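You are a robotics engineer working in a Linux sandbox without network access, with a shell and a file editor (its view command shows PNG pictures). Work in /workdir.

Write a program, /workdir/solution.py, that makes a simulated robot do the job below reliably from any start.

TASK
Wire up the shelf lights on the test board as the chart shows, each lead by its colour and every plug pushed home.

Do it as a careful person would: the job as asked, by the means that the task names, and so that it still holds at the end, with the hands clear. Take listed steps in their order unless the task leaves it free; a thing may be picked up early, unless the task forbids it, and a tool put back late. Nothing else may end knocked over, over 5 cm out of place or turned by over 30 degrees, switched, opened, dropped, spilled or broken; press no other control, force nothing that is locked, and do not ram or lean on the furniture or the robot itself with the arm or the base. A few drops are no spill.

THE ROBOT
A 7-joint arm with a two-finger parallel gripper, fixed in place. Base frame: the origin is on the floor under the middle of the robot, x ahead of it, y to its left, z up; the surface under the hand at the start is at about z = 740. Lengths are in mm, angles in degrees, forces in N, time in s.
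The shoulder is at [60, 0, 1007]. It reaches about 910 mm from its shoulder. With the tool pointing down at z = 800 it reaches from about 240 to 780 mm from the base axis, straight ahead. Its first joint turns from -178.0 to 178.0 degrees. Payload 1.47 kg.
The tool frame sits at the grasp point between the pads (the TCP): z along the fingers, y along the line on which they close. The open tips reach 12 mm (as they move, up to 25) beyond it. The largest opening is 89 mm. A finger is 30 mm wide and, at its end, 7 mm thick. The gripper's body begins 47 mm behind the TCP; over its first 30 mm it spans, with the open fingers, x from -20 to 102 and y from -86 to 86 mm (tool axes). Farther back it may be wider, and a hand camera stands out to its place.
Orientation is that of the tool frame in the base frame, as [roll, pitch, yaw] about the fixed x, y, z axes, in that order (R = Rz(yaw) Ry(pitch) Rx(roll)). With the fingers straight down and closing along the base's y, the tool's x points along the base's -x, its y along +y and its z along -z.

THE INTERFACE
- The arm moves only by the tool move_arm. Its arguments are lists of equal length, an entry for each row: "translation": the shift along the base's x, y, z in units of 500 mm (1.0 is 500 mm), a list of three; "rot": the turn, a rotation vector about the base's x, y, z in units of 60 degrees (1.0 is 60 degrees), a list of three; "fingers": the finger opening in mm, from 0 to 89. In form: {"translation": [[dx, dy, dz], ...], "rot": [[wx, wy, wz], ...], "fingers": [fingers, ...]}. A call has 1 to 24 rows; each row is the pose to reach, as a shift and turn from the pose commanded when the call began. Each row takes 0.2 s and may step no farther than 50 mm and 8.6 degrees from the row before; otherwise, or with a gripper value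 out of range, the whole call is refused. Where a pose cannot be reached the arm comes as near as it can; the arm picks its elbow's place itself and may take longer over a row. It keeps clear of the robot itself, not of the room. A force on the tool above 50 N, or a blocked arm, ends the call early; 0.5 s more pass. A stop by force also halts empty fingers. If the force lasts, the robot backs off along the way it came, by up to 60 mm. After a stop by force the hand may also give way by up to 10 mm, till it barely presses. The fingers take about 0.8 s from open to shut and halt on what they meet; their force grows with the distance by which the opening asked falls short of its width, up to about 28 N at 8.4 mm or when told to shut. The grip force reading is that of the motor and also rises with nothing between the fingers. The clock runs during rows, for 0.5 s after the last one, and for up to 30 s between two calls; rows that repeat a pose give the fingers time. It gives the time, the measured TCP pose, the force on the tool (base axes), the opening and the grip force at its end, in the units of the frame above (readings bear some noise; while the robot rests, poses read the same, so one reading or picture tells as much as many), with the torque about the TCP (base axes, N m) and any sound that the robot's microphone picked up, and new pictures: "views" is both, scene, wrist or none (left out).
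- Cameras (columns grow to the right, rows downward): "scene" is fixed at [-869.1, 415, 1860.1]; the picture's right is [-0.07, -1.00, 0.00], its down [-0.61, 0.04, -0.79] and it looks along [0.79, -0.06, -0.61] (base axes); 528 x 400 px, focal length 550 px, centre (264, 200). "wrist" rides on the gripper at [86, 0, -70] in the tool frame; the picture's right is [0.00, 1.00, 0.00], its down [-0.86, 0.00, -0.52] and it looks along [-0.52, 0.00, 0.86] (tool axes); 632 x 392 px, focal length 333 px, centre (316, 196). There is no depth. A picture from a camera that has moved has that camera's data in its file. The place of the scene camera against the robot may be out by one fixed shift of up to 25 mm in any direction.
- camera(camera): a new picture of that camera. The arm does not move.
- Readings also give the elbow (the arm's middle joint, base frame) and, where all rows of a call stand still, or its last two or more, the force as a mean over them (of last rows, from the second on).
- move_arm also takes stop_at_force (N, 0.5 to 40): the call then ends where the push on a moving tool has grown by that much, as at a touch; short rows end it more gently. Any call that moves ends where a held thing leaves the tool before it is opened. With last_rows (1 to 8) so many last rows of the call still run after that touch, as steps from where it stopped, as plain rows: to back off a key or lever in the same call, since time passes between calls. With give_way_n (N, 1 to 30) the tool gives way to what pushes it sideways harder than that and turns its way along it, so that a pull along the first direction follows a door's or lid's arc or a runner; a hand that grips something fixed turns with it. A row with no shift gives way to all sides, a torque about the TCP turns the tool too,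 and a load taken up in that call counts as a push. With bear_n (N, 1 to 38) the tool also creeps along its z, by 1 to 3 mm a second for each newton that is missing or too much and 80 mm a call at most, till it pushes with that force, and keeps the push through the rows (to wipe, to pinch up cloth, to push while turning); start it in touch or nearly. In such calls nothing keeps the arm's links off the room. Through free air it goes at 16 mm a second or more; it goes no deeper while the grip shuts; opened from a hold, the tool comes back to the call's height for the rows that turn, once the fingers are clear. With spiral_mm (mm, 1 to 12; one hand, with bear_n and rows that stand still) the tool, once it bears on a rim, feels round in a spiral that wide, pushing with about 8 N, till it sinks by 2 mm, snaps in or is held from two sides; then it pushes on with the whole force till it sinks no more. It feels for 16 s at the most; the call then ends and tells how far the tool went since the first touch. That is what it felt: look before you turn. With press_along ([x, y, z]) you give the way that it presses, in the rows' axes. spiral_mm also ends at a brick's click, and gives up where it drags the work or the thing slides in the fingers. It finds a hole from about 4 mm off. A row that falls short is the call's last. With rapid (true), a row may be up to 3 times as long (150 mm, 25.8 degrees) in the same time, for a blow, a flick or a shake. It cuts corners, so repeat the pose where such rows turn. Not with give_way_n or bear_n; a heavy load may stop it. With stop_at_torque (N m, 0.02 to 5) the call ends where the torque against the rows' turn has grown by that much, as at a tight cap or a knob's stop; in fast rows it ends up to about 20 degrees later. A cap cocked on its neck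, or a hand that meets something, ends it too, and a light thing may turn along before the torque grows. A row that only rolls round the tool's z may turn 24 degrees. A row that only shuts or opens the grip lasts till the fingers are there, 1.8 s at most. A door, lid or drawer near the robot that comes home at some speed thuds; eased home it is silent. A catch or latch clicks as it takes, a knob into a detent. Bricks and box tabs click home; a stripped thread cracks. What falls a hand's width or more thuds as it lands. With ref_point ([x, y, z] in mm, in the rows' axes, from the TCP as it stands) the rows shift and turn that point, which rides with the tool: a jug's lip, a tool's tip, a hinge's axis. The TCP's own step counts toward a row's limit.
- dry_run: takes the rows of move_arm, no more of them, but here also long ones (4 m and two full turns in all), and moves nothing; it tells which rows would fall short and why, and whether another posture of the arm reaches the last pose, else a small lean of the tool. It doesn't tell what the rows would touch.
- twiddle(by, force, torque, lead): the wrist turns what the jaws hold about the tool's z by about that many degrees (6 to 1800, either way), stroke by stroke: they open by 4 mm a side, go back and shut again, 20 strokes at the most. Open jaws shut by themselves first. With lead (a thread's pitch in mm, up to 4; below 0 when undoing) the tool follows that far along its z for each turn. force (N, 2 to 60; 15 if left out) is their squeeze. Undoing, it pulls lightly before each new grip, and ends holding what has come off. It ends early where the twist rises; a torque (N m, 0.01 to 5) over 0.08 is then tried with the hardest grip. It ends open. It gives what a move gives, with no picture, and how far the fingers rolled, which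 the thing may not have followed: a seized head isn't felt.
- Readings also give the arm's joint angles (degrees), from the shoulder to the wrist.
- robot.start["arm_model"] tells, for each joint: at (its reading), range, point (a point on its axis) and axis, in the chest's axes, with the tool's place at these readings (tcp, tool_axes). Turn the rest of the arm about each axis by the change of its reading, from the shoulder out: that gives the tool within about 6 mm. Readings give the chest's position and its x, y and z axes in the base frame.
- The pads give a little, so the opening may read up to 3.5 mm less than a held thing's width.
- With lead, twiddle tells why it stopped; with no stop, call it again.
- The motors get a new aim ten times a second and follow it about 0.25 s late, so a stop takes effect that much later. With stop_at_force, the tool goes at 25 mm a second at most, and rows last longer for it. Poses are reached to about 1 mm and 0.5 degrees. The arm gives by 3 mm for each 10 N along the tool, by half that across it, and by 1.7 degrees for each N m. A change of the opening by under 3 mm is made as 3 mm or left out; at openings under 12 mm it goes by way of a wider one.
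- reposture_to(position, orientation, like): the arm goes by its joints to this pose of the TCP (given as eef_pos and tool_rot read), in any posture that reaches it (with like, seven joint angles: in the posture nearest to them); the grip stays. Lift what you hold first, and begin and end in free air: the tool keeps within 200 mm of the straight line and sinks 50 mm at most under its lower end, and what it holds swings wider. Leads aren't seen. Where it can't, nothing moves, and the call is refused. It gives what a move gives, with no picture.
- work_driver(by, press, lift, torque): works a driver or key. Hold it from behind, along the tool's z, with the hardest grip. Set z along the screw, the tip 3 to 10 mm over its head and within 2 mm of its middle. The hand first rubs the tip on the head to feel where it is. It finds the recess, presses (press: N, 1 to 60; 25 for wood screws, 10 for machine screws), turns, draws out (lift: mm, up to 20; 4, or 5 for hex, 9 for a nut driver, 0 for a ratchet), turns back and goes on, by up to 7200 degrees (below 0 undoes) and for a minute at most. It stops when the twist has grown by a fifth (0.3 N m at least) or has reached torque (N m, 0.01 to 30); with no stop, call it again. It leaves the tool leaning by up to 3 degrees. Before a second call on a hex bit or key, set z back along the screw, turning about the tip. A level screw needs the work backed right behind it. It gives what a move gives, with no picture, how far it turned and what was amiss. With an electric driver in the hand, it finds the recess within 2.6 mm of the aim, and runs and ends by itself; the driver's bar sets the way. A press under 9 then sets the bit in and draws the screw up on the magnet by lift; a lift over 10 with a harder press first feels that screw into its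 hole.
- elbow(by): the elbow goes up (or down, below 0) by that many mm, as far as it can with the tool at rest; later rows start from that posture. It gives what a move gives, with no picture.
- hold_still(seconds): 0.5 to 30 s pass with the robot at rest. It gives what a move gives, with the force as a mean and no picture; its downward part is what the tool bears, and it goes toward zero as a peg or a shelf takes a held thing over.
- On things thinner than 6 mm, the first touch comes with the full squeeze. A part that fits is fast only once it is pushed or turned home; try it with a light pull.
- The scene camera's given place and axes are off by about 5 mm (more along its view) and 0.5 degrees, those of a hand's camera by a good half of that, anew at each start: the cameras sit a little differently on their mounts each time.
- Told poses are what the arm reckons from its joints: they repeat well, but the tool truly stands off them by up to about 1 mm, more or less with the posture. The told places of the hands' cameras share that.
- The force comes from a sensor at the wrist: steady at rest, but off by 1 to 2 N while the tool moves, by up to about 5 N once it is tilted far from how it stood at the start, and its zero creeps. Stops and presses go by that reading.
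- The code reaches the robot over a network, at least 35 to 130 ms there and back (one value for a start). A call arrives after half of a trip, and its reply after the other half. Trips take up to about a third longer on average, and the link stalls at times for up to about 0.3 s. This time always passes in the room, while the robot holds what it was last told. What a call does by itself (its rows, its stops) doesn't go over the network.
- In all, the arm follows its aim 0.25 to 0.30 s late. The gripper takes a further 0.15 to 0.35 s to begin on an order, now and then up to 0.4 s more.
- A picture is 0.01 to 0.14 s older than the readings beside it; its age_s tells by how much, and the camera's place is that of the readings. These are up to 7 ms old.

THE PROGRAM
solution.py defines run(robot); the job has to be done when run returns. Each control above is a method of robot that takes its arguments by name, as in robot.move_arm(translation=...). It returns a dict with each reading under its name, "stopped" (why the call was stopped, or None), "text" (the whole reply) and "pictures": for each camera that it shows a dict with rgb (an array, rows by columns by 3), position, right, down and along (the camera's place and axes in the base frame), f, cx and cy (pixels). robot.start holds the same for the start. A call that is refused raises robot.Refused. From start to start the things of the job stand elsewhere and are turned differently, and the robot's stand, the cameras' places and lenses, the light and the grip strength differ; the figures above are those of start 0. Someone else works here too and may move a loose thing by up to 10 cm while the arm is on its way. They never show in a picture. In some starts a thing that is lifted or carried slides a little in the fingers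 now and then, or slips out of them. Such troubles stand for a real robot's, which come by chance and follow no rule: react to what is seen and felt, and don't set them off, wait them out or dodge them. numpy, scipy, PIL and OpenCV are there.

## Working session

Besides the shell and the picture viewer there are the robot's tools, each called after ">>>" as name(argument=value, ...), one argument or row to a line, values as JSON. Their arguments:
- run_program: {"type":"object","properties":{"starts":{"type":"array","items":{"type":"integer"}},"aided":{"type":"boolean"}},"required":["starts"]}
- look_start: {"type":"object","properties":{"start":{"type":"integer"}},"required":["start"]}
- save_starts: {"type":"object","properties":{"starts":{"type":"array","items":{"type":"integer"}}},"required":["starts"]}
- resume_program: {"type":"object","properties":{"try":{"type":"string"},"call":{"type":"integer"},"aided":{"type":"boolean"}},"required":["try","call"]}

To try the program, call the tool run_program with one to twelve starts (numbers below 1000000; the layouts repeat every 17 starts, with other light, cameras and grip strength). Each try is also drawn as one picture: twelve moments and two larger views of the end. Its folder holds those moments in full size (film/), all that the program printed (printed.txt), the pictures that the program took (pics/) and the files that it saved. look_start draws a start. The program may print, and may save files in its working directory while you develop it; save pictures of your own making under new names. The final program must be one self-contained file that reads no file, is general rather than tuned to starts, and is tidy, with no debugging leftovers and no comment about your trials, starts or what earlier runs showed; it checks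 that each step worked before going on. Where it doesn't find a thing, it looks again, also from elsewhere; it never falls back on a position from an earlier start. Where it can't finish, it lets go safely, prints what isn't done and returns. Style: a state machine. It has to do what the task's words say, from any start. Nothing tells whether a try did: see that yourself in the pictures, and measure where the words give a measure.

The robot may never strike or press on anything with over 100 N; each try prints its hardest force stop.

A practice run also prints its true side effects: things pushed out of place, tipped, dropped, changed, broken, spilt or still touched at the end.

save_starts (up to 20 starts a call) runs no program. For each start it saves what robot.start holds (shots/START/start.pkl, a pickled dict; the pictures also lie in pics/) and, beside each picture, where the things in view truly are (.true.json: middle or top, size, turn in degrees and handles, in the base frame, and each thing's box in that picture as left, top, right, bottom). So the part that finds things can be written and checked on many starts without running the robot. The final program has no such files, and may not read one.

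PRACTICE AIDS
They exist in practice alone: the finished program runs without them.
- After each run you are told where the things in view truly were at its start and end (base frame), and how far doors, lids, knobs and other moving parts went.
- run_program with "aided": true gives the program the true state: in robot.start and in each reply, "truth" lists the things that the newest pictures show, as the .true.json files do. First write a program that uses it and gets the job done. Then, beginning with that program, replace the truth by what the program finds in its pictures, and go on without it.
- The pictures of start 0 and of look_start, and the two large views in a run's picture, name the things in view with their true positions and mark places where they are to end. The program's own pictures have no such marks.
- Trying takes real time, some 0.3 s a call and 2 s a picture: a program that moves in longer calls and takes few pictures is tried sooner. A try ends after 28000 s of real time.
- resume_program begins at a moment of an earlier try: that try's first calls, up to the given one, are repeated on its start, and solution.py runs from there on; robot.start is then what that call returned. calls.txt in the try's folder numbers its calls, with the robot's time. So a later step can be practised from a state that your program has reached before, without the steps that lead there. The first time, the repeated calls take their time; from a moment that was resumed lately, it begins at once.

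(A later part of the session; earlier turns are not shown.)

```bash
cd /workdir && cat src/a_head.py src/b_hand.py src/f_table.py
```

```text
"""Wire up the shelf lights on the test board as the chart shows.

The robot finds the row of sockets, reads the chart, and then takes one plug
after the other from the table and pushes it into its socket until it clicks.
Lengths are in mm, angles in degrees, forces in N.
"""
import itertools
from collections import Counter
from dataclasses import dataclass
from enum import Enum, auto
from functools import cached_property

import cv2
import numpy as np
from scipy.ndimage import map_coordinates
from scipy.optimize import least_squares
from scipy.spatial import Delaunay
from scipy.spatial.transform import Rotation

COLOURS = ("red", "yellow", "blue", "green", "black")
SHADED_COLOURS = ((0.85, 0.15, 0.1), (0.9, 0.55, 0.05), (0.3, 0.5, 0.8), (0.3, 0.8, 0.25), (0.55, 0.5, 0.45))
SOCKET_COUNT = 2 * len(COLOURS)
UP = np.array([0.0, 0.0, 1.0])

# Sizes of the parts.
TABLE_GUESS = 740.0     # only to aim the first looks
SOCKET_HEIGHT = 44.0    # above the table
PLUG_RADIUS = 6.0
BODY_HALF = 13.5        # the plug's body reaches this far from its middle
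PLUG_HALF = 24.3        # the pin ends this far ahead, the strain relief behind
PIN_RADIUS = 2.75
RELIEF_RADIUS = 3.3
CORD_RADIUS = 1.8
LEAD_LENGTH = 410.0     # from the middle of one plug to the tip of the other, as it hangs
HANG_BACK = 60.0        # the cord hangs this far behind a level plug
SEATED_GAP = 13.5       # from the face to the middle of a plug that is home
ENTERED_GAP = 21.0      # the same, once the pin is surely in the hole

# Sizes of the arm and the hand.
UPPER_ARM = 297.7
FOREARM = 351.1
ARM_SPAN = 640.0        # shoulder to wrist, nearly stretched
SHOULDER_ZERO = 10.2    # the upper arm's lean when joint 2 reads zero
ELBOW_ZERO = 22.9       # what joint 4 reads when the arm is straight
WRIST_OFFSET = 76.0
TOOL_LENGTH = 247.0     # wrist to TCP
FINGER_REACH = 25.0     # tips of nearly shut fingers beyond the TCP
FINGER_HALF = 15.0
FINGER_THICK = 7.0
WRIST_RANGE = 165.0
STIFFNESS = 3.5         # N for each mm that the arm gives, at most
CAMERA_AHEAD = 86.0
CAMERA_ABOVE = 70.0
WIDE_OPEN = 88.0

NARROW = 21.0           # opening that passes round a plug
LOW_TIPS = 1.3          # finger tips above the table, to take a plug
HIGH_TIPS = 4.2         # the same where a cord lies beside it
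PINCH_BACK = 6.0        # the fingers hold a plug this far behind its middle
LOOP_DEPTH = 185.0      # a plugged lead lies within this distance of the faces
PARKING_MARGIN = 65.0   # from a parked plug to the table's edge
TUG = 6.0               # a cord that pulls this hard is caught
MOST_MOVES = 45
MOST_PARKINGS = 3       # of one lead
PLUG_MATCH = 0.45       # least outline score of a plug


# --------------------------------------------------------------------------
# Geometry
# --------------------------------------------------------------------------

def heading(angle):
    """Level unit vector at this angle from the base's x."""
    a = np.radians(angle)
    return np.stack([np.cos(a), np.sin(a), np.zeros_like(a)], axis=-1)


def angle_of(vector):
    return float(np.degrees(np.arctan2(vector[1], vector[0])))


def wrap(angle):
    return (angle + 180.0) % 360.0 - 180.0


def unit(vector):
    return vector / np.linalg.norm(vector, axis=-1, keepdims=True)


def turn_about(axis, angle):
    return Rotation.from_rotvec(np.asarray(axis) * angle, degrees=True).as_matrix()


def rotation_vector(matrix):
    return Rotation.from_matrix(matrix).as_rotvec(degrees=True)


def tool_axes(yaw, pitch=0.0, roll=0.0):
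    """Fingers down with the camera's side toward yaw; pitch swings them that
    way, and roll swings them to the left of it."""
    lean = turn_about([1, 0, 0], roll) @ turn_about([0, 1, 0], -pitch)
    return turn_about(UP, yaw) @ lean @ np.diag([1.0, -1.0, -1.0])


def measured_pose(reading):
    axes = Rotation.from_euler("xyz", reading["tool_rot"], degrees=True).as_matrix()
    return np.array(reading["eef_pos"], float), axes


def steps(reach, step):
    return np.arange(-reach, reach + step / 2.0, step)


def ramp(value, low, high):
    return np.clip((value - low) / (high - low), 0.0, 1.0)


# --------------------------------------------------------------------------
# The hand and its camera
# --------------------------------------------------------------------------

class View:
    """A picture of the hand camera, with the pose that it was taken from."""

    def __init__(self, reading, mount):
        picture = reading["pictures"]["wrist"]
        self.rgb = np.asarray(picture["rgb"], np.float32)
        self.focal = picture["f"]
        self.centre = np.array([picture["cx"], picture["cy"]]) - 0.5
        self.told_place = np.array(picture["position"], float)
        self.told_axes = Rotation.from_matrix(np.column_stack(
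            [picture["right"], picture["down"], picture["along"]])).as_matrix()
        self.tcp, self.tool = measured_pose(reading)
        self.opening = reading["width"]
        self.set_mount(mount)

    def set_mount(self, mount):
        """Correct the camera's told pose by a shift and a turn in its own axes."""
        self.place = self.told_place + self.told_axes @ mount[:3]
        self.axes = self.told_axes @ turn_about(mount[3:], 1.0)

    def project(self, points):
        local = (np.asarray(points) - self.place) @ self.axes
        return local[..., :2] / np.maximum(local[..., 2:], 1e-3) * self.focal + self.centre

    def rays(self, pixels):
        flat = (np.asarray(pixels, float) - self.centre) / self.focal
        return unit(np.concatenate([flat, np.ones_like(flat[..., :1])], axis=-1)) @ self.axes.T

    def on_level(self, pixels, height):
        rays = self.rays(pixels)
        return self.place + rays * (height - self.place[2]) / np.minimum(rays[..., 2:], -1e-3)

    def sample(self, image, points):
        """The image's values where these points show; zero outside the picture."""
        pixels = self.project(points).astype(np.float32)
        shape = pixels.shape[:-1]
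        pixels = pixels.reshape(-1, shape[-1], 2)
        values = cv2.remap(image, pixels[..., 0], pixels[..., 1], cv2.INTER_LINEAR)
        return values.reshape(shape + image.shape[2:])

    @cached_property
    def clear(self):
        """1 where the picture shows the room, 0 where it shows the fingers."""
        clear = np.ones(self.rgb.shape[:2], np.float32)
        tip = FINGER_REACH - 13.0 * (self.opening / WIDE_OPEN) ** 2.5
        for side in (-1.0, 1.0):
            for reach, thickness, depths in ((16.0, 9.0, (1.0, -25.0)), (17.0, 15.0, (-14.0, -40.0)),
                                             (16.0, 34.0, (-36.0, -56.0))):
                box = np.array([[x, side * (self.opening / 2.0 + y), tip + z] for x in (-reach, reach)
                                for y in (-1.0, thickness) for z in depths])
                pixels = self.project(self.tcp + box @ self.tool.T)
                cv2.fillConvexPoly(clear, cv2.convexHull(pixels.round().astype(np.int32)), 0.0)
        return cv2.erode(clear, np.ones((7, 7), np.uint8))

    @cached_property
    def balanced(self):
        """The picture without its colour cast, as told by the grey and white things in it."""
        top = self.rgb.max(axis=-1)
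        grey = self.rgb[(np.ptp(self.rgb, axis=-1) < 0.3 * top) & (top > 60.0)]
        if len(grey) < 1000:
            return self.rgb
        return self.rgb / np.median(grey / grey.mean(axis=-1, keepdims=True), axis=0)

    @cached_property
    def darkness(self):
        """Rises by about one from the table to a black lead, whatever the light."""
        return (-2.2 * np.log(self.balanced.mean(axis=-1) + 8.0)).astype(np.float32)

    @cached_property
    def colours(self):
        """For each lead colour, how well each pixel matches it, from 0 to 1."""
        red, green, blue = np.moveaxis(cv2.GaussianBlur(self.balanced, None, 0.6), -1, 0)
        light = np.maximum(np.maximum(red, green), blue)
        top = light + 10.0
        maps = {"red": ramp((red - np.maximum(green, blue)) / top, 0.3, 0.5),
                "yellow": ramp((np.minimum(red, green) - blue) / top, 0.3, 0.5)
                * ramp(green / top, 0.62, 0.72),
                "blue": ramp((blue - np.maximum(red, green)) / top, 0.14, 0.3),
                "green": ramp((green - np.maximum(red, blue)) / top, 0.12, 0.3)}
        coloured = cv2.dilate(np.max(list(maps.values()), axis=0), np.ones((5, 5), np.uint8))
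        ground = self._ground(cv2.GaussianBlur(light, None, 1.5), 20.0)
        maps["black"] = ramp(light / (ground + 1.0), 0.8, 0.55) * (1.0 - coloured)
        return {colour: (match * self.clear).astype(np.float32) for colour, match in maps.items()}

    @cached_property
    def tint(self):
        """How well each pixel matches any of the bright lead colours."""
        return np.max([self.colours[colour] for colour in COLOURS if colour != "black"], axis=0)

    @cached_property
    def cords(self):
        """As colours, but black only where it is as thin as a cord, which shadows are not."""
        light = cv2.GaussianBlur(self.balanced.max(axis=-1) * (1.0 - self.tint), None, 0.8)
        thin = ramp(light / (self._ground(light, 8.0) + 1.0), 0.75, 0.55)
        return dict(self.colours, black=(thin * self.colours["black"]).astype(np.float32))

    def _ground(self, light, width):
        """The brightness without the dark things that are narrower than this."""
        size = int(width * self.focal / max(self.place[2] - TABLE_GUESS, 100.0)) | 1
        return cv2.morphologyEx(light, cv2.MORPH_CLOSE,
                                cv2.getStructuringElement(cv2.MORPH_ELLIPSE, (size, size)))


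class Hand:
    """Moves the tool and keeps track of the commanded pose."""

    def __init__(self, robot):
        self.robot = robot
        self.reading = robot.start
        self.opening = WIDE_OPEN
        self.mount = np.zeros(6)
        self.sounds = []
        self.shoulder = (np.array(robot.start["chest position"])
                         + np.array(robot.start["arm_model"]["point"][0]))
        self.adopt_measured_pose()

    def adopt_measured_pose(self):
        self.place, self.axes = self.measured

    @property
    def measured(self):
        return measured_pose(self.reading)

    @property
    def width(self):
        return self.reading["width"]

    @property
    def force(self):
        return np.array(self.reading["ft_force"], float)

    def bearing(self, point):
        return angle_of(point - self.shoulder)

    def _wrist(self, place, axes):
        """Where the wrist is at this pose, seen from the shoulder."""
        arm = place - TOOL_LENGTH * axes[:, 2] - self.shoulder
        return arm - WRIST_OFFSET * unit(arm - (arm @ axes[:, 2]) * axes[:, 2])

    def excess_reach(self, place, axes):
        """By how much this pose lies beyond the arm's reach."""
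        return np.linalg.norm(self._wrist(place, axes)) - ARM_SPAN

    def within_reach(self, place, axes, spare=15.0):
        """The place, drawn toward the shoulder as far as needed."""
        inward = -heading(self.bearing(place))
        while self.excess_reach(place, axes) > -spare:
            place = place + 2.0 * inward
        return place

    def _swing(self, place, axes):
        """The turn about the vertical to these axes that the last joint allows."""
        joint = self.reading["joint angles"][6]
        now = angle_of(self.axes[:, 1])
        swing = wrap(angle_of(axes[:, 1]) - now)
        travel = wrap(self.bearing(place) - self.bearing(self.place))
        return swing + 360.0 * round((joint + travel - swing) / 360.0)

    def move(self, place=None, axes=None, opening=None, step=40.0, settle=0, look=False,
             **options):
        """Go straight to a pose. Returns False if the move ended early."""
        place = self.place if place is None else np.array(place, float)
        axes = self.axes if axes is None else axes
        self.opening = self.opening if opening is None else opening
        origin, first = self.place, self.axes
        swing = self._swing(place, axes)
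        lean = rotation_vector(turn_about(UP, -swing) @ axes @ first.T)
        count = int(np.ceil(max(np.linalg.norm(place - origin) / step,
                                np.hypot(abs(swing) + abs(lean[2]), np.linalg.norm(lean)) / 8.0,
                                1.0)))
        shares = list(np.arange(1, count + 1) / count) + [1.0] * settle
        path = [(origin + s * (place - origin),
                 turn_about(UP, s * swing) @ turn_about(lean, s) @ first) for s in shares]
        for begin in range(0, len(path), 20):
            rows = path[begin:begin + 20]
            if look and begin + 20 >= len(path):
                options["views"] = "wrist"
            self._note(self.robot.move_arm(
                translation=[((p - self.place) / 500.0).tolist() for p, _ in rows],
                rot=[(rotation_vector(a @ self.axes.T) / 60.0).tolist() for _, a in rows],
                fingers=[float(self.opening)] * len(rows), **options))
            self.place, self.axes = rows[-1]
            if self.reading["stopped"] or self._astray():
                self.adopt_measured_pose()
            if self.reading["stopped"]:
                return False
        return True

    def _astray(self):
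        """Whether the tool rests, with no load, somewhere else than it was sent."""
        place, axes = self.measured
        return np.linalg.norm(self.force) < 3.0 and (
            np.linalg.norm(place - self.place) > 3.0
            or np.linalg.norm(rotation_vector(axes @ self.axes.T)) > 0.8)

    def aim(self, place, axes, **options):
        """Go to a pose, then make up for what the arm falls short of it. False if it met something."""
        if not self.move(place, axes, settle=1, **options):
            return False
        for _ in range(2):
            error = place - self.measured[0]
            if np.linalg.norm(error) > 0.5 and not self.move(self.place + error, axes, settle=1, **options):
                return False
        return True

    def _easy_posture(self, place, axes):
        """Joint angles for about this pose, with the elbow up and the forearm not rolled."""
        wrist = self._wrist(place, axes)
        span = min(np.linalg.norm(wrist), ARM_SPAN)
        at_shoulder, at_wrist = (np.degrees(np.arccos((near ** 2 + span ** 2 - far ** 2) / (2 * near * span)))
                                 for near, far in itertools.permutations((UPPER_ARM, FOREARM)))
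        bearing = self.bearing(place)
        raised = np.degrees(np.arccos(wrist[2] / np.linalg.norm(wrist))) - at_shoulder - SHOULDER_ZERO
        bent = at_shoulder + at_wrist + ELBOW_ZERO
        lean = np.degrees(np.arcsin(axes[:, 2] @ heading(bearing)))
        return [bearing, raised, 0.0, bent, 0.0, 180.0 - raised - bent - lean,
                wrap(bearing - angle_of(axes[:, 1]) - 90.0)]

    def travel(self, place, axes):
        """Take the empty hand to a pose high in free air, in an easy posture."""
        like = self._easy_posture(place, axes)
        if abs(self._swing(place, axes)) < 60.0:
            self.move(place, axes, WIDE_OPEN, settle=1)
            if np.abs(np.subtract(like, self.reading["joint angles"])).max() < 20.0:
                return
        elif self.opening < WIDE_OPEN:
            self.move(opening=WIDE_OPEN)
        try:
            self._note(self.robot.reposture_to(
                position=place.tolist(), like=[float(joint) for joint in like],
                orientation=Rotation.from_matrix(axes).as_euler("xyz", degrees=True).tolist()))
            self.adopt_measured_pose()
        except self.robot.Refused:
            self.move(place, axes, WIDE_OPEN, settle=1)

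    def _note(self, reading):
        self.reading = reading
        self.sounds += [line for line in reading["text"].splitlines() if line.startswith("heard")]

    def view(self):
        """The picture from where the hand stands."""
        if "wrist" not in (self.reading.get("pictures") or {}):
            self.reading = dict(self.reading, pictures=self.robot.camera(camera="wrist")["pictures"])
        return View(self.reading, self.mount)

    def look_from(self, place, axes):
        self.travel(self.within_reach(place, axes), axes)
        return self.view()


# --------------------------------------------------------------------------
# What lies on the table
# --------------------------------------------------------------------------

class Scene:
    """The table in front of the board, put together from several views."""

    CELL = 1.25
    LINK = 5.0      # between the points of a followed cord

    def __init__(self, board, views):
        self.board = board
        self.views = views
        self.first = board.offsets[-1] - 150.0
        offsets = np.arange(self.first, board.offsets[0] + 150.0, self.CELL)
        self.points = board.point(*np.meshgrid(offsets, np.arange(0.0, board.depth, self.CELL)),
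                                  board.table + CORD_RADIUS)
        nearness = [(view.sample(view.clear, self.points) > 0.99)
                    / np.linalg.norm(self.points - view.place, axis=-1) for view in views]
        nearest = np.argmax(nearness, axis=0)
        self.seen = np.max(nearness, axis=0) > 0.0
        self.shown = [{colour: view.sample(view.cords[colour], self.points) for colour in COLOURS}
                      for view in views]
        self.leads = {colour: np.choose(nearest, [leads[colour] for leads in self.shown])
                      for colour in COLOURS}
        self.plugs = []

    def at(self, image, points):
        cells = [(self.board.gap(points)) / self.CELL, (self.board.offset(points) - self.first) / self.CELL]
        return map_coordinates(image, cells, order=1)

    def as_on_table(self, point):
        """Where a raised point shows, if taken for a plug that lies on the table."""
        view = min(self.views, key=lambda view: np.linalg.norm(view.place - point))
        return view.on_level(view.project(point), self.board.table + PLUG_RADIUS)

    def others(self, colour):
        """Where the leads of all other colours lie."""
        return np.max([lead for other, lead in self.leads.items() if other != colour], axis=0)

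    def room(self, taken, plugs):
        """For each cell, how far it is to the next taken cell or to one of these plugs."""
        taken = taken > 0.5
        for plug in plugs:
            apart = (self.points - plug.centre) @ turn_about(UP, plug.yaw)
            taken |= (abs(apart[..., 0]) < PLUG_HALF) & (abs(apart[..., 1]) < PLUG_RADIUS)
        return self.CELL * np.minimum(cv2.distanceTransform((~taken).astype(np.uint8), cv2.DIST_L2, 5), 1000.0)

    def contacts(self):
        """The pairs of leads that cross or nearly touch, in any of the views."""
        on_table = self.board.gap(self.points) < self.board.depth - 6.0
        pairs = set()
        for leads in self.shown:
            room = {colour: self.room(without_specks((lead > 0.3) & on_table),
                                      [plug for plug in self.plugs if plug.colour == colour])
                    for colour, lead in leads.items()}
            pairs |= {(one, other) for one, other in itertools.permutations(COLOURS, 2)
                      if (room[one] + room[other]).min() < 7.0}
        return pairs

    def bare_spot(self, near):
        """A spot close to this point with nothing round it."""
        room = self.room(np.maximum(self.others(None), ~self.seen), self.plugs)
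        cost = np.linalg.norm(self.points - near, axis=-1) + 30.0 * np.maximum(40.0 - room, 0.0)
        cost[abs(self.board.gap(self.points) - self.board.depth / 2.0) > self.board.depth / 2.0 - 45.0] = np.inf
        return self.points[np.unravel_index(cost.argmin(), cost.shape)]

    def follow_cord(self, plug, links=46):
        """Points along the plug's half of the cord, as far as it can be followed."""
        own = cv2.GaussianBlur(self.leads[plug.colour], None, 0.8)
        near_others = cv2.dilate(self.others(plug.colour), np.ones((5, 5), np.uint8))
        likely = np.maximum(own, 0.4 * near_others)
        turns = np.array([-18.0, -9.0, -3.0, 0.0, 3.0, 9.0, 18.0])
        paths = (plug.tail + (CORD_RADIUS - PLUG_RADIUS) * UP)[None, None]
        yaws, scores = np.array([plug.yaw + 180.0]), np.zeros(1)
        for _ in range(links):
            yaws = yaws[:, None] + turns
            ends = paths[:, -1:] + self.LINK * heading(yaws)
            scores = scores[:, None] + self.at(likely, ends) - (turns / 40.0) ** 2
            kept = np.unravel_index(np.argsort(-scores, axis=None)[:150], scores.shape)
            paths = np.concatenate([paths[kept[0]], ends[kept][:, None]], axis=1)
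            yaws, scores = yaws[kept], scores[kept]
        return paths[0, :np.cumsum(self.at(np.maximum(own, 0.2 * near_others), paths[0]) - 0.25).argmax() + 1]

    def crossings(self, plug):
        """The other leads that lie over this plug's cord, each with the last link that it covers."""
        hidden = self.at(self.leads[plug.colour], fine := resample(plug.cord, 5)) < 0.3
        covered = {colour: np.flatnonzero(hidden & (self.at(lead, fine) > 0.7))
                   for colour, lead in self.leads.items() if colour != plug.colour}
        return {colour: links[-1] // 5 for colour, links in covered.items() if len(links)}

    def cord_within(self, image, centre, yaw, alongs, asides):
        """About how many mm of cord lie in this patch round a point."""
        along, aside = (a[..., None] for a in np.meshgrid(alongs, asides))
        patch = centre + along * heading(yaw) + aside * heading(yaw + 90.0)
        return float(self.at(image, patch).sum()) / (2.0 * CORD_RADIUS)

    def beside(self, centre, yaw):
        """How much cord lies where the fingers come down round this point."""
        return self.cord_within(self.others(None), centre, yaw, steps(FINGER_HALF, 1.0),
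                                np.r_[-18.0:-9.0, 10.0:19.0])

    def across(self, colour, centre, yaw):
        """How much cord of other colours lies between the fingers round this point."""
        return self.cord_within(self.others(colour), centre, yaw, steps(FINGER_HALF, 1.0), steps(9.0, 1.0))

    def over(self, plug, first, last):
        """How much of other cords lies on this stretch of a plug."""
        return self.cord_within(self.others(plug.colour), plug.centre, plug.yaw,
                                np.arange(first, last), steps(3.0, 1.0))


def without_specks(mask):
    _, labels = cv2.connectedComponents(cv2.dilate(mask.astype(np.uint8), np.ones((3, 3), np.uint8)))
    return mask & (np.bincount(labels.ravel(), mask.ravel())[labels] > 45)


def resample(path, parts):
    """The path with each link cut into so many parts."""
    shares = np.arange(0.0, len(path) - 0.99, 1.0 / parts)
    return np.column_stack([np.interp(shares, np.arange(len(path)), axis) for axis in path.T])
```

```bash
cd /workdir && cat src/g_plan.py
```

```text
# --------------------------------------------------------------------------
# Choosing what to do next
# --------------------------------------------------------------------------

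@dataclass
class Move:
    """Where to take hold of a lead, and where to bring it: a socket or a spot on the table."""
    plug: Plug
    socket: int = None
    spot: np.ndarray = None
    link: int = None        # of the cord, if the plug itself can't be taken
    landing: np.ndarray = None  # of the other plug, if the whole lead is lifted out


def upright_axes(hand, point, yaw, pitch=0.0):
    """Fingers down, as near to this yaw as the last joint allows."""
    bearing = hand.bearing(point)
    return tool_axes(bearing + np.clip(wrap(yaw - bearing), -WRIST_RANGE, WRIST_RANGE), pitch)


def grasp_pose(hand, point, yaw, tips, pitch=0.0):
    """The pose with this point between the fingers and their tips at this height,
    leaning outward as far as the reach needs; None if that is too far."""
    for lean in np.arange(0.0, 13.0):
        axes = turn_about(heading(hand.bearing(point) - 90.0), lean) @ upright_axes(hand, point, yaw, pitch)
        corner = abs(axes[2, :2]) @ [FINGER_HALF, NARROW / 2.0 + FINGER_THICK]
        place = point - (FINGER_REACH + (point[2] - tips - corner) / axes[2, 2]) * axes[:, 2]
        if hand.excess_reach(place, axes) < -3.0:
            return place, axes
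    return None


class Planner:
    """Picks the lead that can be plugged in with the least trouble. A plugged lead lies in a loop
    in front of its sockets, so loose plugs are first parked, out of its way, near the table's edge.
    A lead that crosses others is lifted out whole: drawn along, it would wind round them."""

    def __init__(self, hand, board, chart):
        self.hand, self.board, self.chart = hand, board, chart
        self.scene = None
        self.seated = set()         # sockets whose plug has clicked
        self.setbacks = Counter()   # by colour
        self.parkings = Counter()   # by colour
        self.snagged = set()        # colours whose cord has pulled tight
        self.blocked = []           # places where the fingers could not take hold
        self.contacts = set()       # pairs of leads that cross or touch
        self.layers = set()         # pairs of an upper and a lower lead

    def update(self, scene):
        self.scene = scene
        self.contacts = scene.contacts()
        self.layers &= self.contacts
        for plug in scene.plugs:
            for upper in scene.crossings(plug):
                self.layers = self.layers - {(plug.colour, upper)} | {(upper, plug.colour)}

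    # ---- How the leads lie ----

    def plugs(self, colour):
        """This lead's loose plugs, from left to right."""
        return sorted((plug for plug in self.scene.plugs if plug.colour == colour),
                      key=lambda plug: -self.board.offset(plug.centre))

    def lead(self, colour):
        """Points along this lead, as far as it shows from its loose plugs on."""
        return np.vstack([plug.outline for plug in self.plugs(colour)])

    def sockets(self, colour):
        return [index for index, wanted in enumerate(self.chart) if wanted == colour]

    def free_sockets(self, colour):
        return [index for index in self.sockets(colour) if index not in self.seated]

    def begun(self, colour):
        return any(index in self.seated for index in self.sockets(colour))

    def missing(self, colour):
        """How many plugs of this colour are neither home nor seen on the table."""
        return len(self.free_sockets(colour)) - len(self.plugs(colour))

    def entangled(self, colour):
        return any(one == colour for one, _ in self.contacts)

    def covered(self, colour):
        """How many other leads lie on this one."""
        return sum(lower == colour for _, lower in self.layers)

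    def threaded(self, plug):
        """Whether its cord runs under a plugged lead, round which it might pull tight."""
        return any(self.begun(other) for other in self.scene.crossings(plug))

    def hemmed_in(self, colour):
        """Whether this lead, if drawn toward the table's edge, might push another plug over it."""
        board, lead = self.board, self.lead(colour)
        parked = [plug.centre for plug in self.scene.plugs
                  if plug.colour != colour and board.gap(plug.centre) > LOOP_DEPTH + 10.0]
        return any(np.any((abs(board.offset(lead - spot)) < 20.0) & (board.gap(lead) < board.gap(spot)))
                   for spot in parked)

    def in_the_way(self, colour):
        """The loose plugs of the leads that lie on this one, or where it will be drawn along or end up."""
        board = self.board
        left, right = board.offsets[self.sockets(colour)]
        middle = (left + right) / 2.0
        corners = [board.point([left + 30.0, left + 30.0, middle + 45.0,
                                middle - 45.0, right - 30.0, right - 30.0],
                               [0.0, 110.0, LOOP_DEPTH, LOOP_DEPTH, 110.0, 0.0], board.table)]
        if not self.begun(colour) and not self.needs_lifting(colour):
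            corners.append(self.lead(colour))
        swept = Delaunay(np.vstack(corners)[:, :2])

        def is_swept(plug):
            inside = (swept.find_simplex(plug.outline[:, :2]) >= 0) & (board.gap(plug.outline) < LOOP_DEPTH)
            return board.gap(plug.centre) < LOOP_DEPTH + PLUG_HALF and inside.any()

        return [plug for plug in self.scene.plugs if plug.colour != colour and not self.begun(plug.colour)
                and (is_swept(plug) or (plug.colour, colour) in self.layers)]

    def room_for_fingers(self, point, yaw):
        """Whether the fingers can come down here, within reach and clear of the board and its plugs."""
        board = self.board
        along, aside = (a.reshape(-1, 1) for a in np.meshgrid(steps(16.0, 8.0), steps(40.0, 8.0)))
        patch = point + along * heading(yaw) + aside * heading(yaw + 90.0)
        apart = abs(board.offset(patch)[:, None] - board.offsets[list(self.seated)])
        on_plug = np.any(apart < 8.0, axis=1) & (board.gap(patch) < SEATED_GAP + PLUG_HALF)
        return (board.gap(patch).min() > 2.0 and not on_plug.any()
                and all(np.linalg.norm(point - place) > 14.0 for place in self.blocked)
                and grasp_pose(self.hand, point, yaw, board.table + LOW_TIPS) is not None)

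    def crowded(self, plug):
        """Whether another plug lies where a finger has to come down."""
        bodies = [other.centre + steps(20.0, 5.0)[:, None] * other.axis - plug.pinch
                  for other in self.scene.plugs if other is not plug]
        return any(np.any((abs(body @ plug.axis) < FINGER_HALF + 3.0)
                          & (abs(body @ np.cross(UP, plug.axis)) < NARROW / 2.0 + FINGER_THICK + 3.0))
                   for body in bodies)

    def can_take(self, plug):
        return (self.room_for_fingers(plug.pinch, plug.yaw) and not self.crowded(plug)
                and self.scene.over(plug, -PLUG_HALF, BODY_HALF - 2.0) < 5.0)

    def free_links(self, plug):
        """The links at which its cord can be pinched."""
        def is_free(point, yaw):
            clutter = self.scene.beside(point, yaw) + self.scene.across(plug.colour, point, yaw)
            return (self.board.gap(point) < self.board.depth - 10.0 and clutter < 4.0
                    and self.room_for_fingers(point, yaw))

        return [link for link in range(3, len(plug.cord) - 2)
                if is_free(plug.cord[link], plug.cord_yaw(link))]

    # ---- Which lead is next ----

    def can_slide(self, colour):
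        """Whether this lead can be drawn to the table's edge, plug by plug, without taking others along."""
        return not self.entangled(colour) and not self.hemmed_in(colour)

    def needs_lifting(self, colour):
        """Whether this lead would be drawn through or across others on the way to its first socket."""
        pairs = itertools.product(self.plugs(colour), self.sockets(colour))
        return not self.begun(colour) and bool(
            self.missing(colour) or self.entangled(colour) or max(self.slack(*pair) for pair in pairs) < -20.0)

    def trouble(self, colour):
        clearing = sum(1.0 + (not self.can_slide(plug.colour)) + 2.0 * self.covered(plug.colour)
                       + 2.0 * (self.parkings[plug.colour] >= MOST_PARKINGS) for plug in self.in_the_way(colour))
        return (clearing + 1.5 * max(self.setbacks[colour] - 1, 0) + 4.0 * self.missing(colour)
                + sum(not self.can_take(plug) for plug in self.plugs(colour)) - 20.0 * self.begun(colour))

    def next_move(self):
        colours = [colour for colour in COLOURS if self.plugs(colour)]
        if not colours:
            return None
        colour = min(colours, key=self.trouble)
        trace('plan', {c: round(self.trouble(c), 1) for c in colours}, [a[2] + '/' + b[2] for a, b in self.layers])  # dev
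        if move := self.clearing_move(colour):
            self.parkings[move.plug.colour] += 1
            return move
        move = self.lifting_move(colour) if self.needs_lifting(colour) else self.plugging_move(colour)
        if self.can_take(move.plug) and not (colour in self.snagged and self.threaded(move.plug)):
            return move
        return next(filter(None, map(self.dragging_move, [move.plug, *self.plugs(colour)])), move)

    # ---- The moves ----

    def awkwardness(self, plug):
        return (200.0 * (not self.can_take(plug)) + 0.2 * self.board.gap(plug.centre)
                + 2.0 * self.scene.beside(plug.pinch, plug.yaw))

    def partner(self, plug):
        return next(other for other in self.plugs(plug.colour) if other is not plug)

    def slack(self, plug, socket):
        """How much cord is to spare with this plug in this socket and the other one where it lies."""
        tail = self.board.socket(socket) - (SEATED_GAP + PLUG_HALF) * self.board.inward
        return 290.0 - np.linalg.norm(tail - self.partner(plug).tail)

    def detour(self, plug, socket):
        """How much it disturbs the lead's other end to bring this plug to this socket first."""
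        board, partner, slack = self.board, self.partner(plug), self.slack(plug, socket)
        is_left = plug is self.plugs(plug.colour)[0]
        aside = board.offset(board.socket(socket) - partner.centre)
        return (max(-slack, 0.4 * slack * (board.gap(partner.centre) > LOOP_DEPTH))
                + 30.0 * (is_left != (socket == self.sockets(plug.colour)[0]))
                + 80.0 * ramp(-aside if is_left else aside, -30.0, 0.0)
                + 150.0 * (abs(aside) < 50.0 and board.gap(partner.centre) < 90.0))

    def plugging_move(self, colour):
        """Carry a plug straight to a socket."""
        pairs = list(itertools.product(self.plugs(colour), self.free_sockets(colour)))
        if len(pairs) > 1:
            pairs.sort(key=lambda pair: self.awkwardness(pair[0]) + self.detour(*pair))
        return Move(*pairs[0])

    def handiest(self, colour):
        """The plug by which to lift this lead."""
        return min(self.plugs(colour), key=lambda plug: (
            self.awkwardness(plug) + 20.0 * len(self.scene.crossings(plug))
            + 0.3 * abs(wrap(plug.yaw - self.board.yaw))))

    def lifting_move(self, colour):
        """Lift the whole lead by one plug, and land the other on a free spot near its socket."""
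        board, sockets = self.board, self.sockets(colour)
        first, aside, gaps = (a.ravel() for a in np.meshgrid(
            [0, 1], np.arange(50.0, 200.0, 5.0), np.arange(100.0, 195.0, 5.0)))
        offsets = board.offsets[sockets][first] + aside * (2 * first - 1)
        spots = board.point(offsets, gaps, board.table)
        room = self.room_at(spots, colour, steps(20.0, 20.0)).min(axis=-1)
        useless = self.hard_to_reach(spots) | (abs(offsets - board.middle) > board.half_width + 10.0)
        best = (0.3 * np.hypot(aside - 115.0, gaps - 135.0) - np.minimum(room, 45.0) + 100.0 * useless).argmin()
        return Move(self.handiest(colour), sockets[first[best]], landing=spots[best])

    def clearing_move(self, colour):
        """Take something that is in this lead's way to the table's near edge, the uppermost first."""
        for plug in sorted(self.in_the_way(colour), key=lambda plug: (
                self.covered(plug.colour), not self.can_take(plug), self.board.gap(plug.centre))):
            if self.parkings[plug.colour] >= MOST_PARKINGS:
                continue
            if self.can_slide(plug.colour) and self.can_take(plug):
                return Move(plug, spot=self.parking_spot(plug, plug.centre))
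            if not self.begun(colour) and (move := self.relaying_move(plug.colour) or self.dragging_move(plug)):
                return move
        return None

    def relaying_move(self, colour):
        """Lift the whole lead by one plug, and lay it down in a free lane at the table's near edge."""
        board, plug = self.board, self.handiest(colour)
        if not self.can_take(plug):
            return None
        lanes = board.middle + steps(board.half_width - 10.0, 5.0)
        spots = board.point(lanes[:, None] + steps(36.0, 18.0), board.depth - PARKING_MARGIN,
                            board.table + PLUG_RADIUS)
        room = self.room_at(spots, colour, np.arange(-55.0, 40.0, 10.0)).reshape(len(lanes), -1)
        cost = (0.1 * abs(lanes - board.offsets[self.sockets(colour)].mean())
                + 200.0 * ramp(room, 35.0, 0.0).mean(axis=1) + 50.0 * (room.min(axis=1) < 12.0)
                + 500.0 * (self.hard_to_reach(spots[:, 0]) | self.hard_to_reach(spots[:, -1])))
        right, *_, left = spots[cost.argmin()]
        return Move(plug, spot=left, landing=right + 5.0 * board.inward)

    def dragging_move(self, plug):
        """Draw a plug out toward the table's near edge by its cord, from behind what lies over it."""
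        links = self.free_links(plug)
        if not links or self.hemmed_in(plug.colour):
            return None
        covered = max([link for other, link in self.scene.crossings(plug).items() if self.begun(other)],
                      default=-1)
        link = min(links, key=lambda link: link + 15.0 * (link <= covered))
        return Move(plug, spot=self.parking_spot(plug, plug.cord[link], 60.0), link=link)

    def stirring_move(self):
        """A plug that doesn't show is brought into the open by the cord from its lead's plugged end."""
        board, scene = self.board, self.scene
        for index in sorted(self.seated, key=lambda index: self.setbacks[self.chart[index]]):
            if self.missing(self.chart[index]):
                centre = scene.as_on_table(board.socket(index) - SEATED_GAP * board.inward)
                plug = Plug(self.chart[index], centre, board.yaw)
                plug.cord = scene.follow_cord(plug, 64)
                if links := self.free_links(plug):
                    near = board.point(board.offset(plug.cord[links[-1]] + centre) / 2.0,
                                       board.depth / 2.0, board.table)
                    return Move(plug, spot=scene.bare_spot(near), link=links[-1])
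        return None

    def room_at(self, spots, colour, aheads, plugs=()):
        """How far the other leads and these plugs are from points that lie so far ahead of each spot."""
        scene = self.scene
        room = scene.room(scene.others(colour), [*plugs, *(plug for plug in scene.plugs if plug.colour != colour)])
        return np.stack([scene.at(room, spots + ahead * self.board.inward) for ahead in aheads], axis=-1)

    def hard_to_reach(self, spots):
        return np.array([self.hand.excess_reach(spot, tool_axes(self.board.yaw)) > -20.0 for spot in spots])

    def parking_spot(self, plug, start, at_least=0.0):
        """A free spot near the table's edge, in its lead's own lane: a plug that is
        taken across another loose lead may wind its cord round it."""
        board, scene = self.board, self.scene
        offsets = np.arange(board.offsets[-1] - 40.0, board.offsets[0] + 40.0, 5.0)
        row = board.depth - PARKING_MARGIN
        spots = board.point(offsets, row, start[2])
        own = self.plugs(plug.colour)
        partners = [other for other in own if other is not plug]
        room = self.room_at(spots, plug.colour, steps(20.0, 20.0), partners).min(axis=-1)

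        def lane(end):
            nearest = np.argmax(board.gap(end.outline) > min(row - 25.0, board.gap(end.outline).max() - 1.0))
            return board.offset(end.outline[nearest])

        middle = np.mean([lane(end) for end in own])
        wanted = middle + (32.0 if plug is own[0] else -32.0) * (len(own) - 1)
        anchor = middle
        for partner in partners:
            if board.gap(partner.centre) > LOOP_DEPTH + 15.0:
                anchor = board.offset(partner.centre)
                wanted = anchor + 2.0 * (wanted - middle)
        fences = np.array([lane(other) for other in scene.plugs
                           if other.colour != plug.colour and board.gap(other.outline).max() > LOOP_DEPTH])
        beyond = np.any((fences - anchor) * (offsets[:, None] - fences) > 0.0, axis=1)
        useless = self.hard_to_reach(spots) | (np.linalg.norm(spots - start, axis=1) < at_least)
        cost = (abs(offsets - wanted) + 6.0 * np.maximum(28.0 - room, 0.0)
                + 200.0 * beyond + 400.0 * (room < 12.0) + 500.0 * useless)
        return spots[cost.argmin()]
```

```bash
cd /workdir && sed -n 1,330p src/h_job.py
```

```text
# --------------------------------------------------------------------------
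# The job
# --------------------------------------------------------------------------

class State(Enum):
    FIND_BOARD = auto()
    FIND_SOCKETS = auto()
    FEEL_TABLE = auto()
    READ_CHART = auto()
    SURVEY = auto()
    APPROACH = auto()
    GRIP_PLUG = auto()
    GRIP_CORD = auto()
    UNPLUG = auto()
    PARK = auto()
    LIFT_OUT = auto()
    CARRY = auto()
    CHECK_GRIP = auto()
    INSERT = auto()
    SHOVE = auto()
    RELEASE = auto()
    FINISH = auto()
    END = auto()


class Job:
    """The state machine. Each state is the method of its name and returns the next state."""

    def __init__(self, robot):
        self.hand = Hand(robot)
        self.visits = Counter()
        self.board = None
        self.sightings = []     # of each socket's ring
        self.planner = None
        self.move = None
        self.held = None        # the held plug or cord, in the tool's axes
        self.idle_force = None  # what the wrist reads with the plug free in front of its socket
        self.misses = 0         # pushes without a click
        self.tried = set()      # sockets that a plug was pushed into
        self.lodged = None      # the move that takes out a plug which is stuck half way
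        self.phantoms = []      # sightings of plugs that a closer look did not bear out

    def run(self):
        state = State.FIND_BOARD
        while state is not State.END:
            trace(state.name)  # dev
            self.visits[state] += 1
            try:
                state = getattr(self, state.name.lower())()
            except self.hand.robot.Refused as refusal:
                print(f"A move was refused: {refusal}")
                self.hand.adopt_measured_pose()
                state = State.FINISH if self.planner is None or state is State.RELEASE else State.RELEASE

    # ---- Looking at the board ----

    def outward_gaze(self, place, wanted):
        """A way to look from the robot's side, as near to the wanted one as the last joint allows."""
        bearing = self.hand.bearing(place)
        off = wrap(wanted - bearing)
        return bearing + np.copysign(max(abs(off), 25.0), off)

    def look_at_sockets(self, offset, skew=None):
        hand, board = self.hand, self.board
        again = self.visits[State.FIND_SOCKETS] - 1
        camera = board.point(offset, 135.0 + 15.0 * again, board.height + 170.0 - 10.0 * again)
        if skew is None:
            gaze = self.outward_gaze(camera + CAMERA_AHEAD * board.inward, board.yaw)
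        else:
            gaze = hand.bearing(camera) + skew
        view = hand.look_from(camera + CAMERA_AHEAD * heading(gaze) - CAMERA_ABOVE * UP,
                              tool_axes(gaze + 180.0))
        return [(view, pixel) for pixel in find_rings(view, board.height, [board.yaw])]

    def look_down(self, offset, gap=75.0, height=200.0):
        board = self.board
        return self.hand.look_from(board.point(offset, gap, board.table + height), tool_axes(board.yaw))

    def find_board(self):
        """Sweep round until a row of sockets shows."""
        hand = self.hand
        if self.visits[State.FIND_BOARD] > 3:
            return State.FINISH
        radius = (400.0, 470.0, 340.0)[self.visits[State.FIND_BOARD] - 1]
        height = TABLE_GUESS + SOCKET_HEIGHT
        side = np.sign(hand.reading["joint angles"][6])
        first = hand.bearing(hand.place)
        seen = []
        for bearing in sorted(steps(90.0, 30.0) + first % 30.0, key=lambda bearing: abs(bearing - first)):
            place = hand.shoulder + radius * heading(bearing)
            place[2] = TABLE_GUESS + 290.0
            view = hand.look_from(place, tool_axes(bearing + side * 30.0 + 180.0))
            seen += [(view, pixel) for pixel in find_rings(view, height, bearing + steps(60.0, 30.0))]
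            self.board, self.sightings = rough_board(seen, height)
            if len(self.sightings) >= 4:
                return State.FIND_SOCKETS
        return State.FIND_BOARD

    def find_sockets(self):
        """Follow the row to both ends, then look at it from two sides to learn how the camera sits."""
        hand, height = self.hand, self.board.height
        earlier = [sighting for group in self.sightings for sighting in group]
        stations, seen = [], []
        while len(stations) < 8:
            offsets = self.board.offsets
            wanted = [*offsets, *(offsets[1:] + offsets[:-1]) / 2.0]
            if len(offsets) < SOCKET_COUNT:
                wanted += [offsets[0] + 70.0, offsets[-1] - 70.0]
            wanted = [offset for offset in wanted if all(abs(offset - done) > 105.0 for done in stations)]
            if not wanted:
                break
            stations.append(min(wanted, key=lambda offset: abs(offset - self.board.offset(hand.place))))
            seen += self.look_at_sockets(stations[-1])
            self.board, _ = rough_board(earlier + seen, height)
        side = np.sign(hand.reading["joint angles"][6])
        ahead = np.clip(self.board.offset(hand.shoulder), offsets[-1] + 150.0, offsets[0] - 150.0)
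        for way in (side, -side):
            seen += self.look_at_sockets(ahead - way * 70.0, way * 65.0)
        self.board, self.sightings = rough_board(earlier + seen, height)
        if len(self.sightings) == SOCKET_COUNT:
            self.board, hand.mount, error = adjust_board(self.board, self.sightings)
            if error < 0.6:
                return State.FEEL_TABLE
        return State.FIND_SOCKETS if self.visits[State.FIND_SOCKETS] < 3 else State.FINISH

    def feel_table(self):
        """Touch a bare spot of the table: the pictures don't tell heights well enough."""
        hand, board = self.hand, self.board
        offset = board.middle + 100.0 * (self.visits[State.FEEL_TABLE] - 1)
        view = self.look_down(offset)
        scene = Scene(board, [view])
        heights = []
        for aside in (-50.0, 50.0):
            spot = scene.bare_spot(board.point(offset + aside, 120.0, board.table))
            hand.move(spot + 110.0 * UP, opening=NARROW)
            hand.move(spot + (FINGER_REACH + 14.0) * UP, settle=1)
            if not hand.move(spot + (FINGER_REACH - 14.0) * UP, step=2.0, stop_at_force=4.0):
                heights.append(hand.measured[0][2] - FINGER_REACH)
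            hand.move(spot + 110.0 * UP)
        hand.move(spot + 200.0 * UP)
        trace('felt', np.round(heights, 1))  # dev
        if len(heights) < 2 or np.ptp(heights) > 1.2:
            return State.FEEL_TABLE if self.visits[State.FEEL_TABLE] < 3 else State.FINISH
        board.height = np.mean(heights) + SOCKET_HEIGHT
        self.board, hand.mount, _ = adjust_board(board, self.sightings)
        view.set_mount(hand.mount)
        self.board.depth = table_depth(self.board, [view])
        trace(np.round([self.board.yaw, self.board.distance, self.board.height, self.board.middle, self.board.depth], 1), round(_, 2))  # dev
        _pickle.dump((self.board.__dict__, hand.mount), open('board.pkl', 'wb'))  # dev
        return State.READ_CHART

    def read_chart(self):
        board = self.board
        for aside, gap, height in ((0.0, 70.0, 350.0), (70.0, 90.0, 330.0), (-70.0, 90.0, 330.0),
                                   (0.0, 130.0, 380.0), (150.0, 70.0, 350.0), (-150.0, 70.0, 350.0)):
            place = board.point(board.middle + aside, gap, board.table + height)
            view = self.hand.look_from(place, tool_axes(self.outward_gaze(place, board.yaw) + 180.0, -30.0))
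            chart = read_chart(view, board)
            trace(''.join(c[2] for c in chart or ['no?']))  # dev
            if chart:
                self.planner = Planner(self.hand, board, chart)
                return State.SURVEY
        return State.FINISH

    # ---- Looking at the leads ----

    def plug_in_socket(self, index, views):
        """The plug that shows in this socket, or None. Unless it is plainly home, it gets closer looks."""
        board, colour = self.board, self.planner.chart[index]
        view = min(views, key=lambda view: np.linalg.norm(view.place - board.socket(index)))
        plugs = [seated_plug(view, colour, board, index)]
        for aside in (0.0, 45.0, -45.0):
            trace('seated', index, round(plugs[-1].score, 2), round(board.gap(plugs[-1].centre), 1))  # dev
            if index in self.planner.seated and self.is_home(plugs[-1]):
                return plugs[-1]
            plugs.append(seated_plug(self.look_down(board.offsets[index] + aside, 85.0, 160.0), colour, board, index))
        plugs.sort(key=lambda plug: plug.score)
        return plugs[-1] if plugs[1].score > 0.3 else None

    def is_home(self, plug):
        return plug.score > 0.55 and abs(self.board.gap(plug.centre) - SEATED_GAP) < 3.2

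    def check_sockets(self, views):
        """Make sure that the plugs which have clicked are still home, and look for any that is stuck half way."""
        self.lodged = None
        for index in sorted(self.tried):
            plug = self.plug_in_socket(index, views)
            if plug is None or not self.is_home(plug):
                self.planner.seated.discard(index)
            if plug is None:
                self.tried.remove(index)
            elif index not in self.planner.seated:
                self.lodged = Move(plug, socket=index)

    def loose_plugs(self, view, colour):
        board = self.board
        plugged = [view.on_level(view.project(board.socket(index) - SEATED_GAP * board.inward),
                                 board.table + PLUG_RADIUS)
                   for index in self.planner.sockets(colour) if index in self.tried]
        return [plug for plug in find_plugs(view, colour, board)
                if all(np.linalg.norm(plug.centre - spot) > 15.0 for spot in plugged)]

    def take_stock(self, scene, views):
        """Tell the planner of the loose plugs that show in these views."""
        def merit(plug):
            doubts = sum(other.colour == plug.colour and np.linalg.norm(other.centre - plug.centre) < 12.0
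                         for other in self.phantoms)
            return plug.score + 0.05 * min(len(plug.cord), 5) - 0.3 * doubts

        scene.plugs = []
        for colour in COLOURS:
            if wanted := len(self.planner.free_sockets(colour)):
                plugs = distinct([plug for view in views for plug in self.loose_plugs(view, colour)])
                for plug in plugs:
                    plug.cord = scene.follow_cord(plug)
                plugs.sort(key=merit, reverse=True)
                scene.plugs += [plug for plug in plugs[:wanted] if merit(plug) > PLUG_MATCH]
        self.planner.update(scene)

    def survey(self):
        """Look over the whole table and choose the next move."""
        board, planner = self.board, self.planner
        way = 1.0 if board.offset(self.hand.place) > board.middle else -1.0
        scene = Scene(board, [self.look_down(board.middle + way * aside) for aside in (260.0, 0.0, -260.0)])
        self.check_sockets(scene.views)
        if len(planner.seated) == SOCKET_COUNT or self.visits[State.SURVEY] > MOST_MOVES:
            return State.FINISH
        views = list(scene.views)
        self.take_stock(scene, views)
        if self.lodged:
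            self.move = self.lodged
            return State.UNPLUG
        for aside in (-380.0, -130.0, 130.0, 380.0):
            if any(planner.missing(colour) for colour in COLOURS):
                trace('AGAIN', [c for c in COLOURS if planner.missing(c)])  # dev
                views.append(self.look_down(board.middle + way * aside, 110.0 + 8.0 * (self.visits[State.SURVEY] % 4)))
                self.take_stock(scene, views)
        self.move = planner.next_move() or planner.stirring_move()
        if self.move is None:
            self.phantoms.clear()
            planner.blocked.clear()
            return State.SURVEY
        trace(self.move.plug.colour, self.where(self.move.plug.centre), int(wrap(self.move.plug.yaw - board.yaw)), '>', self.move.socket if self.move.spot is None else self.where(self.move.spot), 'link %d' % self.move.link if self.move.link else '')  # dev
        return State.APPROACH if self.move.link is None else State.GRIP_CORD

    def where(self, point):  # dev
        return '(%d,%d)' % (self.board.offset(point) - self.board.middle, self.board.gap(point))  # dev

    # ---- Taking hold ----

    def setback(self, state=State.RELEASE):
        self.planner.setbacks[self.move.plug.colour] += 1
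        trace('SETBACK!')  # dev
        return state

    def blocked(self, point):
        self.planner.blocked.append(point)
        return self.setback()

    def look_closely(self, point, yaw):
        """Bring the open hand over a point, with the camera's side toward yaw, and take a picture."""
        hand = self.hand
        axes = upright_axes(hand, point, yaw)
        above = point - 25.0 * heading(yaw)
        above[2] = self.board.table + 195.0
        hand.travel(hand.within_reach(above, axes), axes)
        hand.move(hand.place - 90.0 * UP, opening=60.0, settle=1, look=True)
        return hand.view()

    def approach(self):
        """Look at the plug from close by: it may have been moved."""
        plug = self.move.plug
        plugs = [other for other in self.loose_plugs(self.look_closely(plug.centre, plug.yaw), plug.colour)
                 if np.linalg.norm(other.centre - plug.centre) < 20.0 and other.axis @ plug.axis > 0.9]
        if not plugs:
            self.phantoms.append(plug)
            return self.setback()
        plug.centre, plug.yaw = plugs[0].centre, plugs[0].yaw
        return State.GRIP_PLUG

    def lower_fingers(self, point, yaw, tips, pitch=0.0):
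        """Feel the way down round this point, till the tips are at this height above the table.
        Returns the height that they have reached."""
        hand = self.hand
        pose = grasp_pose(hand, point, yaw, self.board.table + tips, pitch)
        if pose is None:
            return np.inf
        place, axes = pose
        hand.move(hand.within_reach(place + 72.0 * UP, axes, 0.0), axes, NARROW, settle=2)
        if hand.move(place + 16.0 * UP, stop_at_force=5.0):
            hand.aim(place, axes, step=2.0, stop_at_force=4.0)
        trace('short', round(hand.measured[0][2] - place[2], 1), 'lean', int(np.degrees(np.arccos(min(1, -axes[2, 2]))) + 0.5))  # dev
        return tips + hand.measured[0][2] - place[2]

    def close_on(self, point, axis):
        """Shut the fingers and note how they hold what is there."""
        self.hand.move(opening=0.0, look=True)
        place, axes = self.hand.measured
        self.held = Held(axes.T @ (point - place) * [1.0, 0.0, 1.0],
                         np.degrees(np.arcsin(axes[:, 2] @ axis)))
        trace('w', self.hand.width)  # dev

    def holds_plug(self):
        return abs(self.hand.width - 2.0 * PLUG_RADIUS - 0.4) < 0.9

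    def grip_plug(self):
        hand, plug = self.hand, self.move.plug
        wanted = HIGH_TIPS if self.planner.scene.beside(plug.pinch, plug.yaw) > 4.0 else LOW_TIPS
        tips = self.lower_fingers(plug.pinch, plug.yaw, wanted)
        if HIGH_TIPS + 0.8 < tips < np.inf and self.board.gap(plug.pinch) < CAMERA_AHEAD + 40.0:
            # The camera may have met a tall module; leaning back lifts it.
            hand.move(hand.place + 30.0 * UP)
            tips = self.lower_fingers(plug.pinch, plug.yaw, LOW_TIPS, 8.0)
        if tips > HIGH_TIPS + 0.8:
            return self.blocked(plug.pinch)
        if hand.reading["stopped"]:
            hand.move(hand.place + 0.5 * UP)
        self.close_on(plug.centre, plug.axis)
        if not self.holds_plug():
            return self.blocked(plug.pinch)
        return self.onward() if self.move.landing is None else State.LIFT_OUT

    def onward(self):
        return State.PARK if self.move.socket is None else State.CARRY

    def grip_cord(self):
        plug, link = self.move.plug, self.move.link
        point, yaw = plug.cord[link], plug.cord_yaw(link)
        view = self.look_closely(point, yaw)
        across = point + steps(12.0, 0.5)[:, None] * heading(yaw + 90.0)
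```

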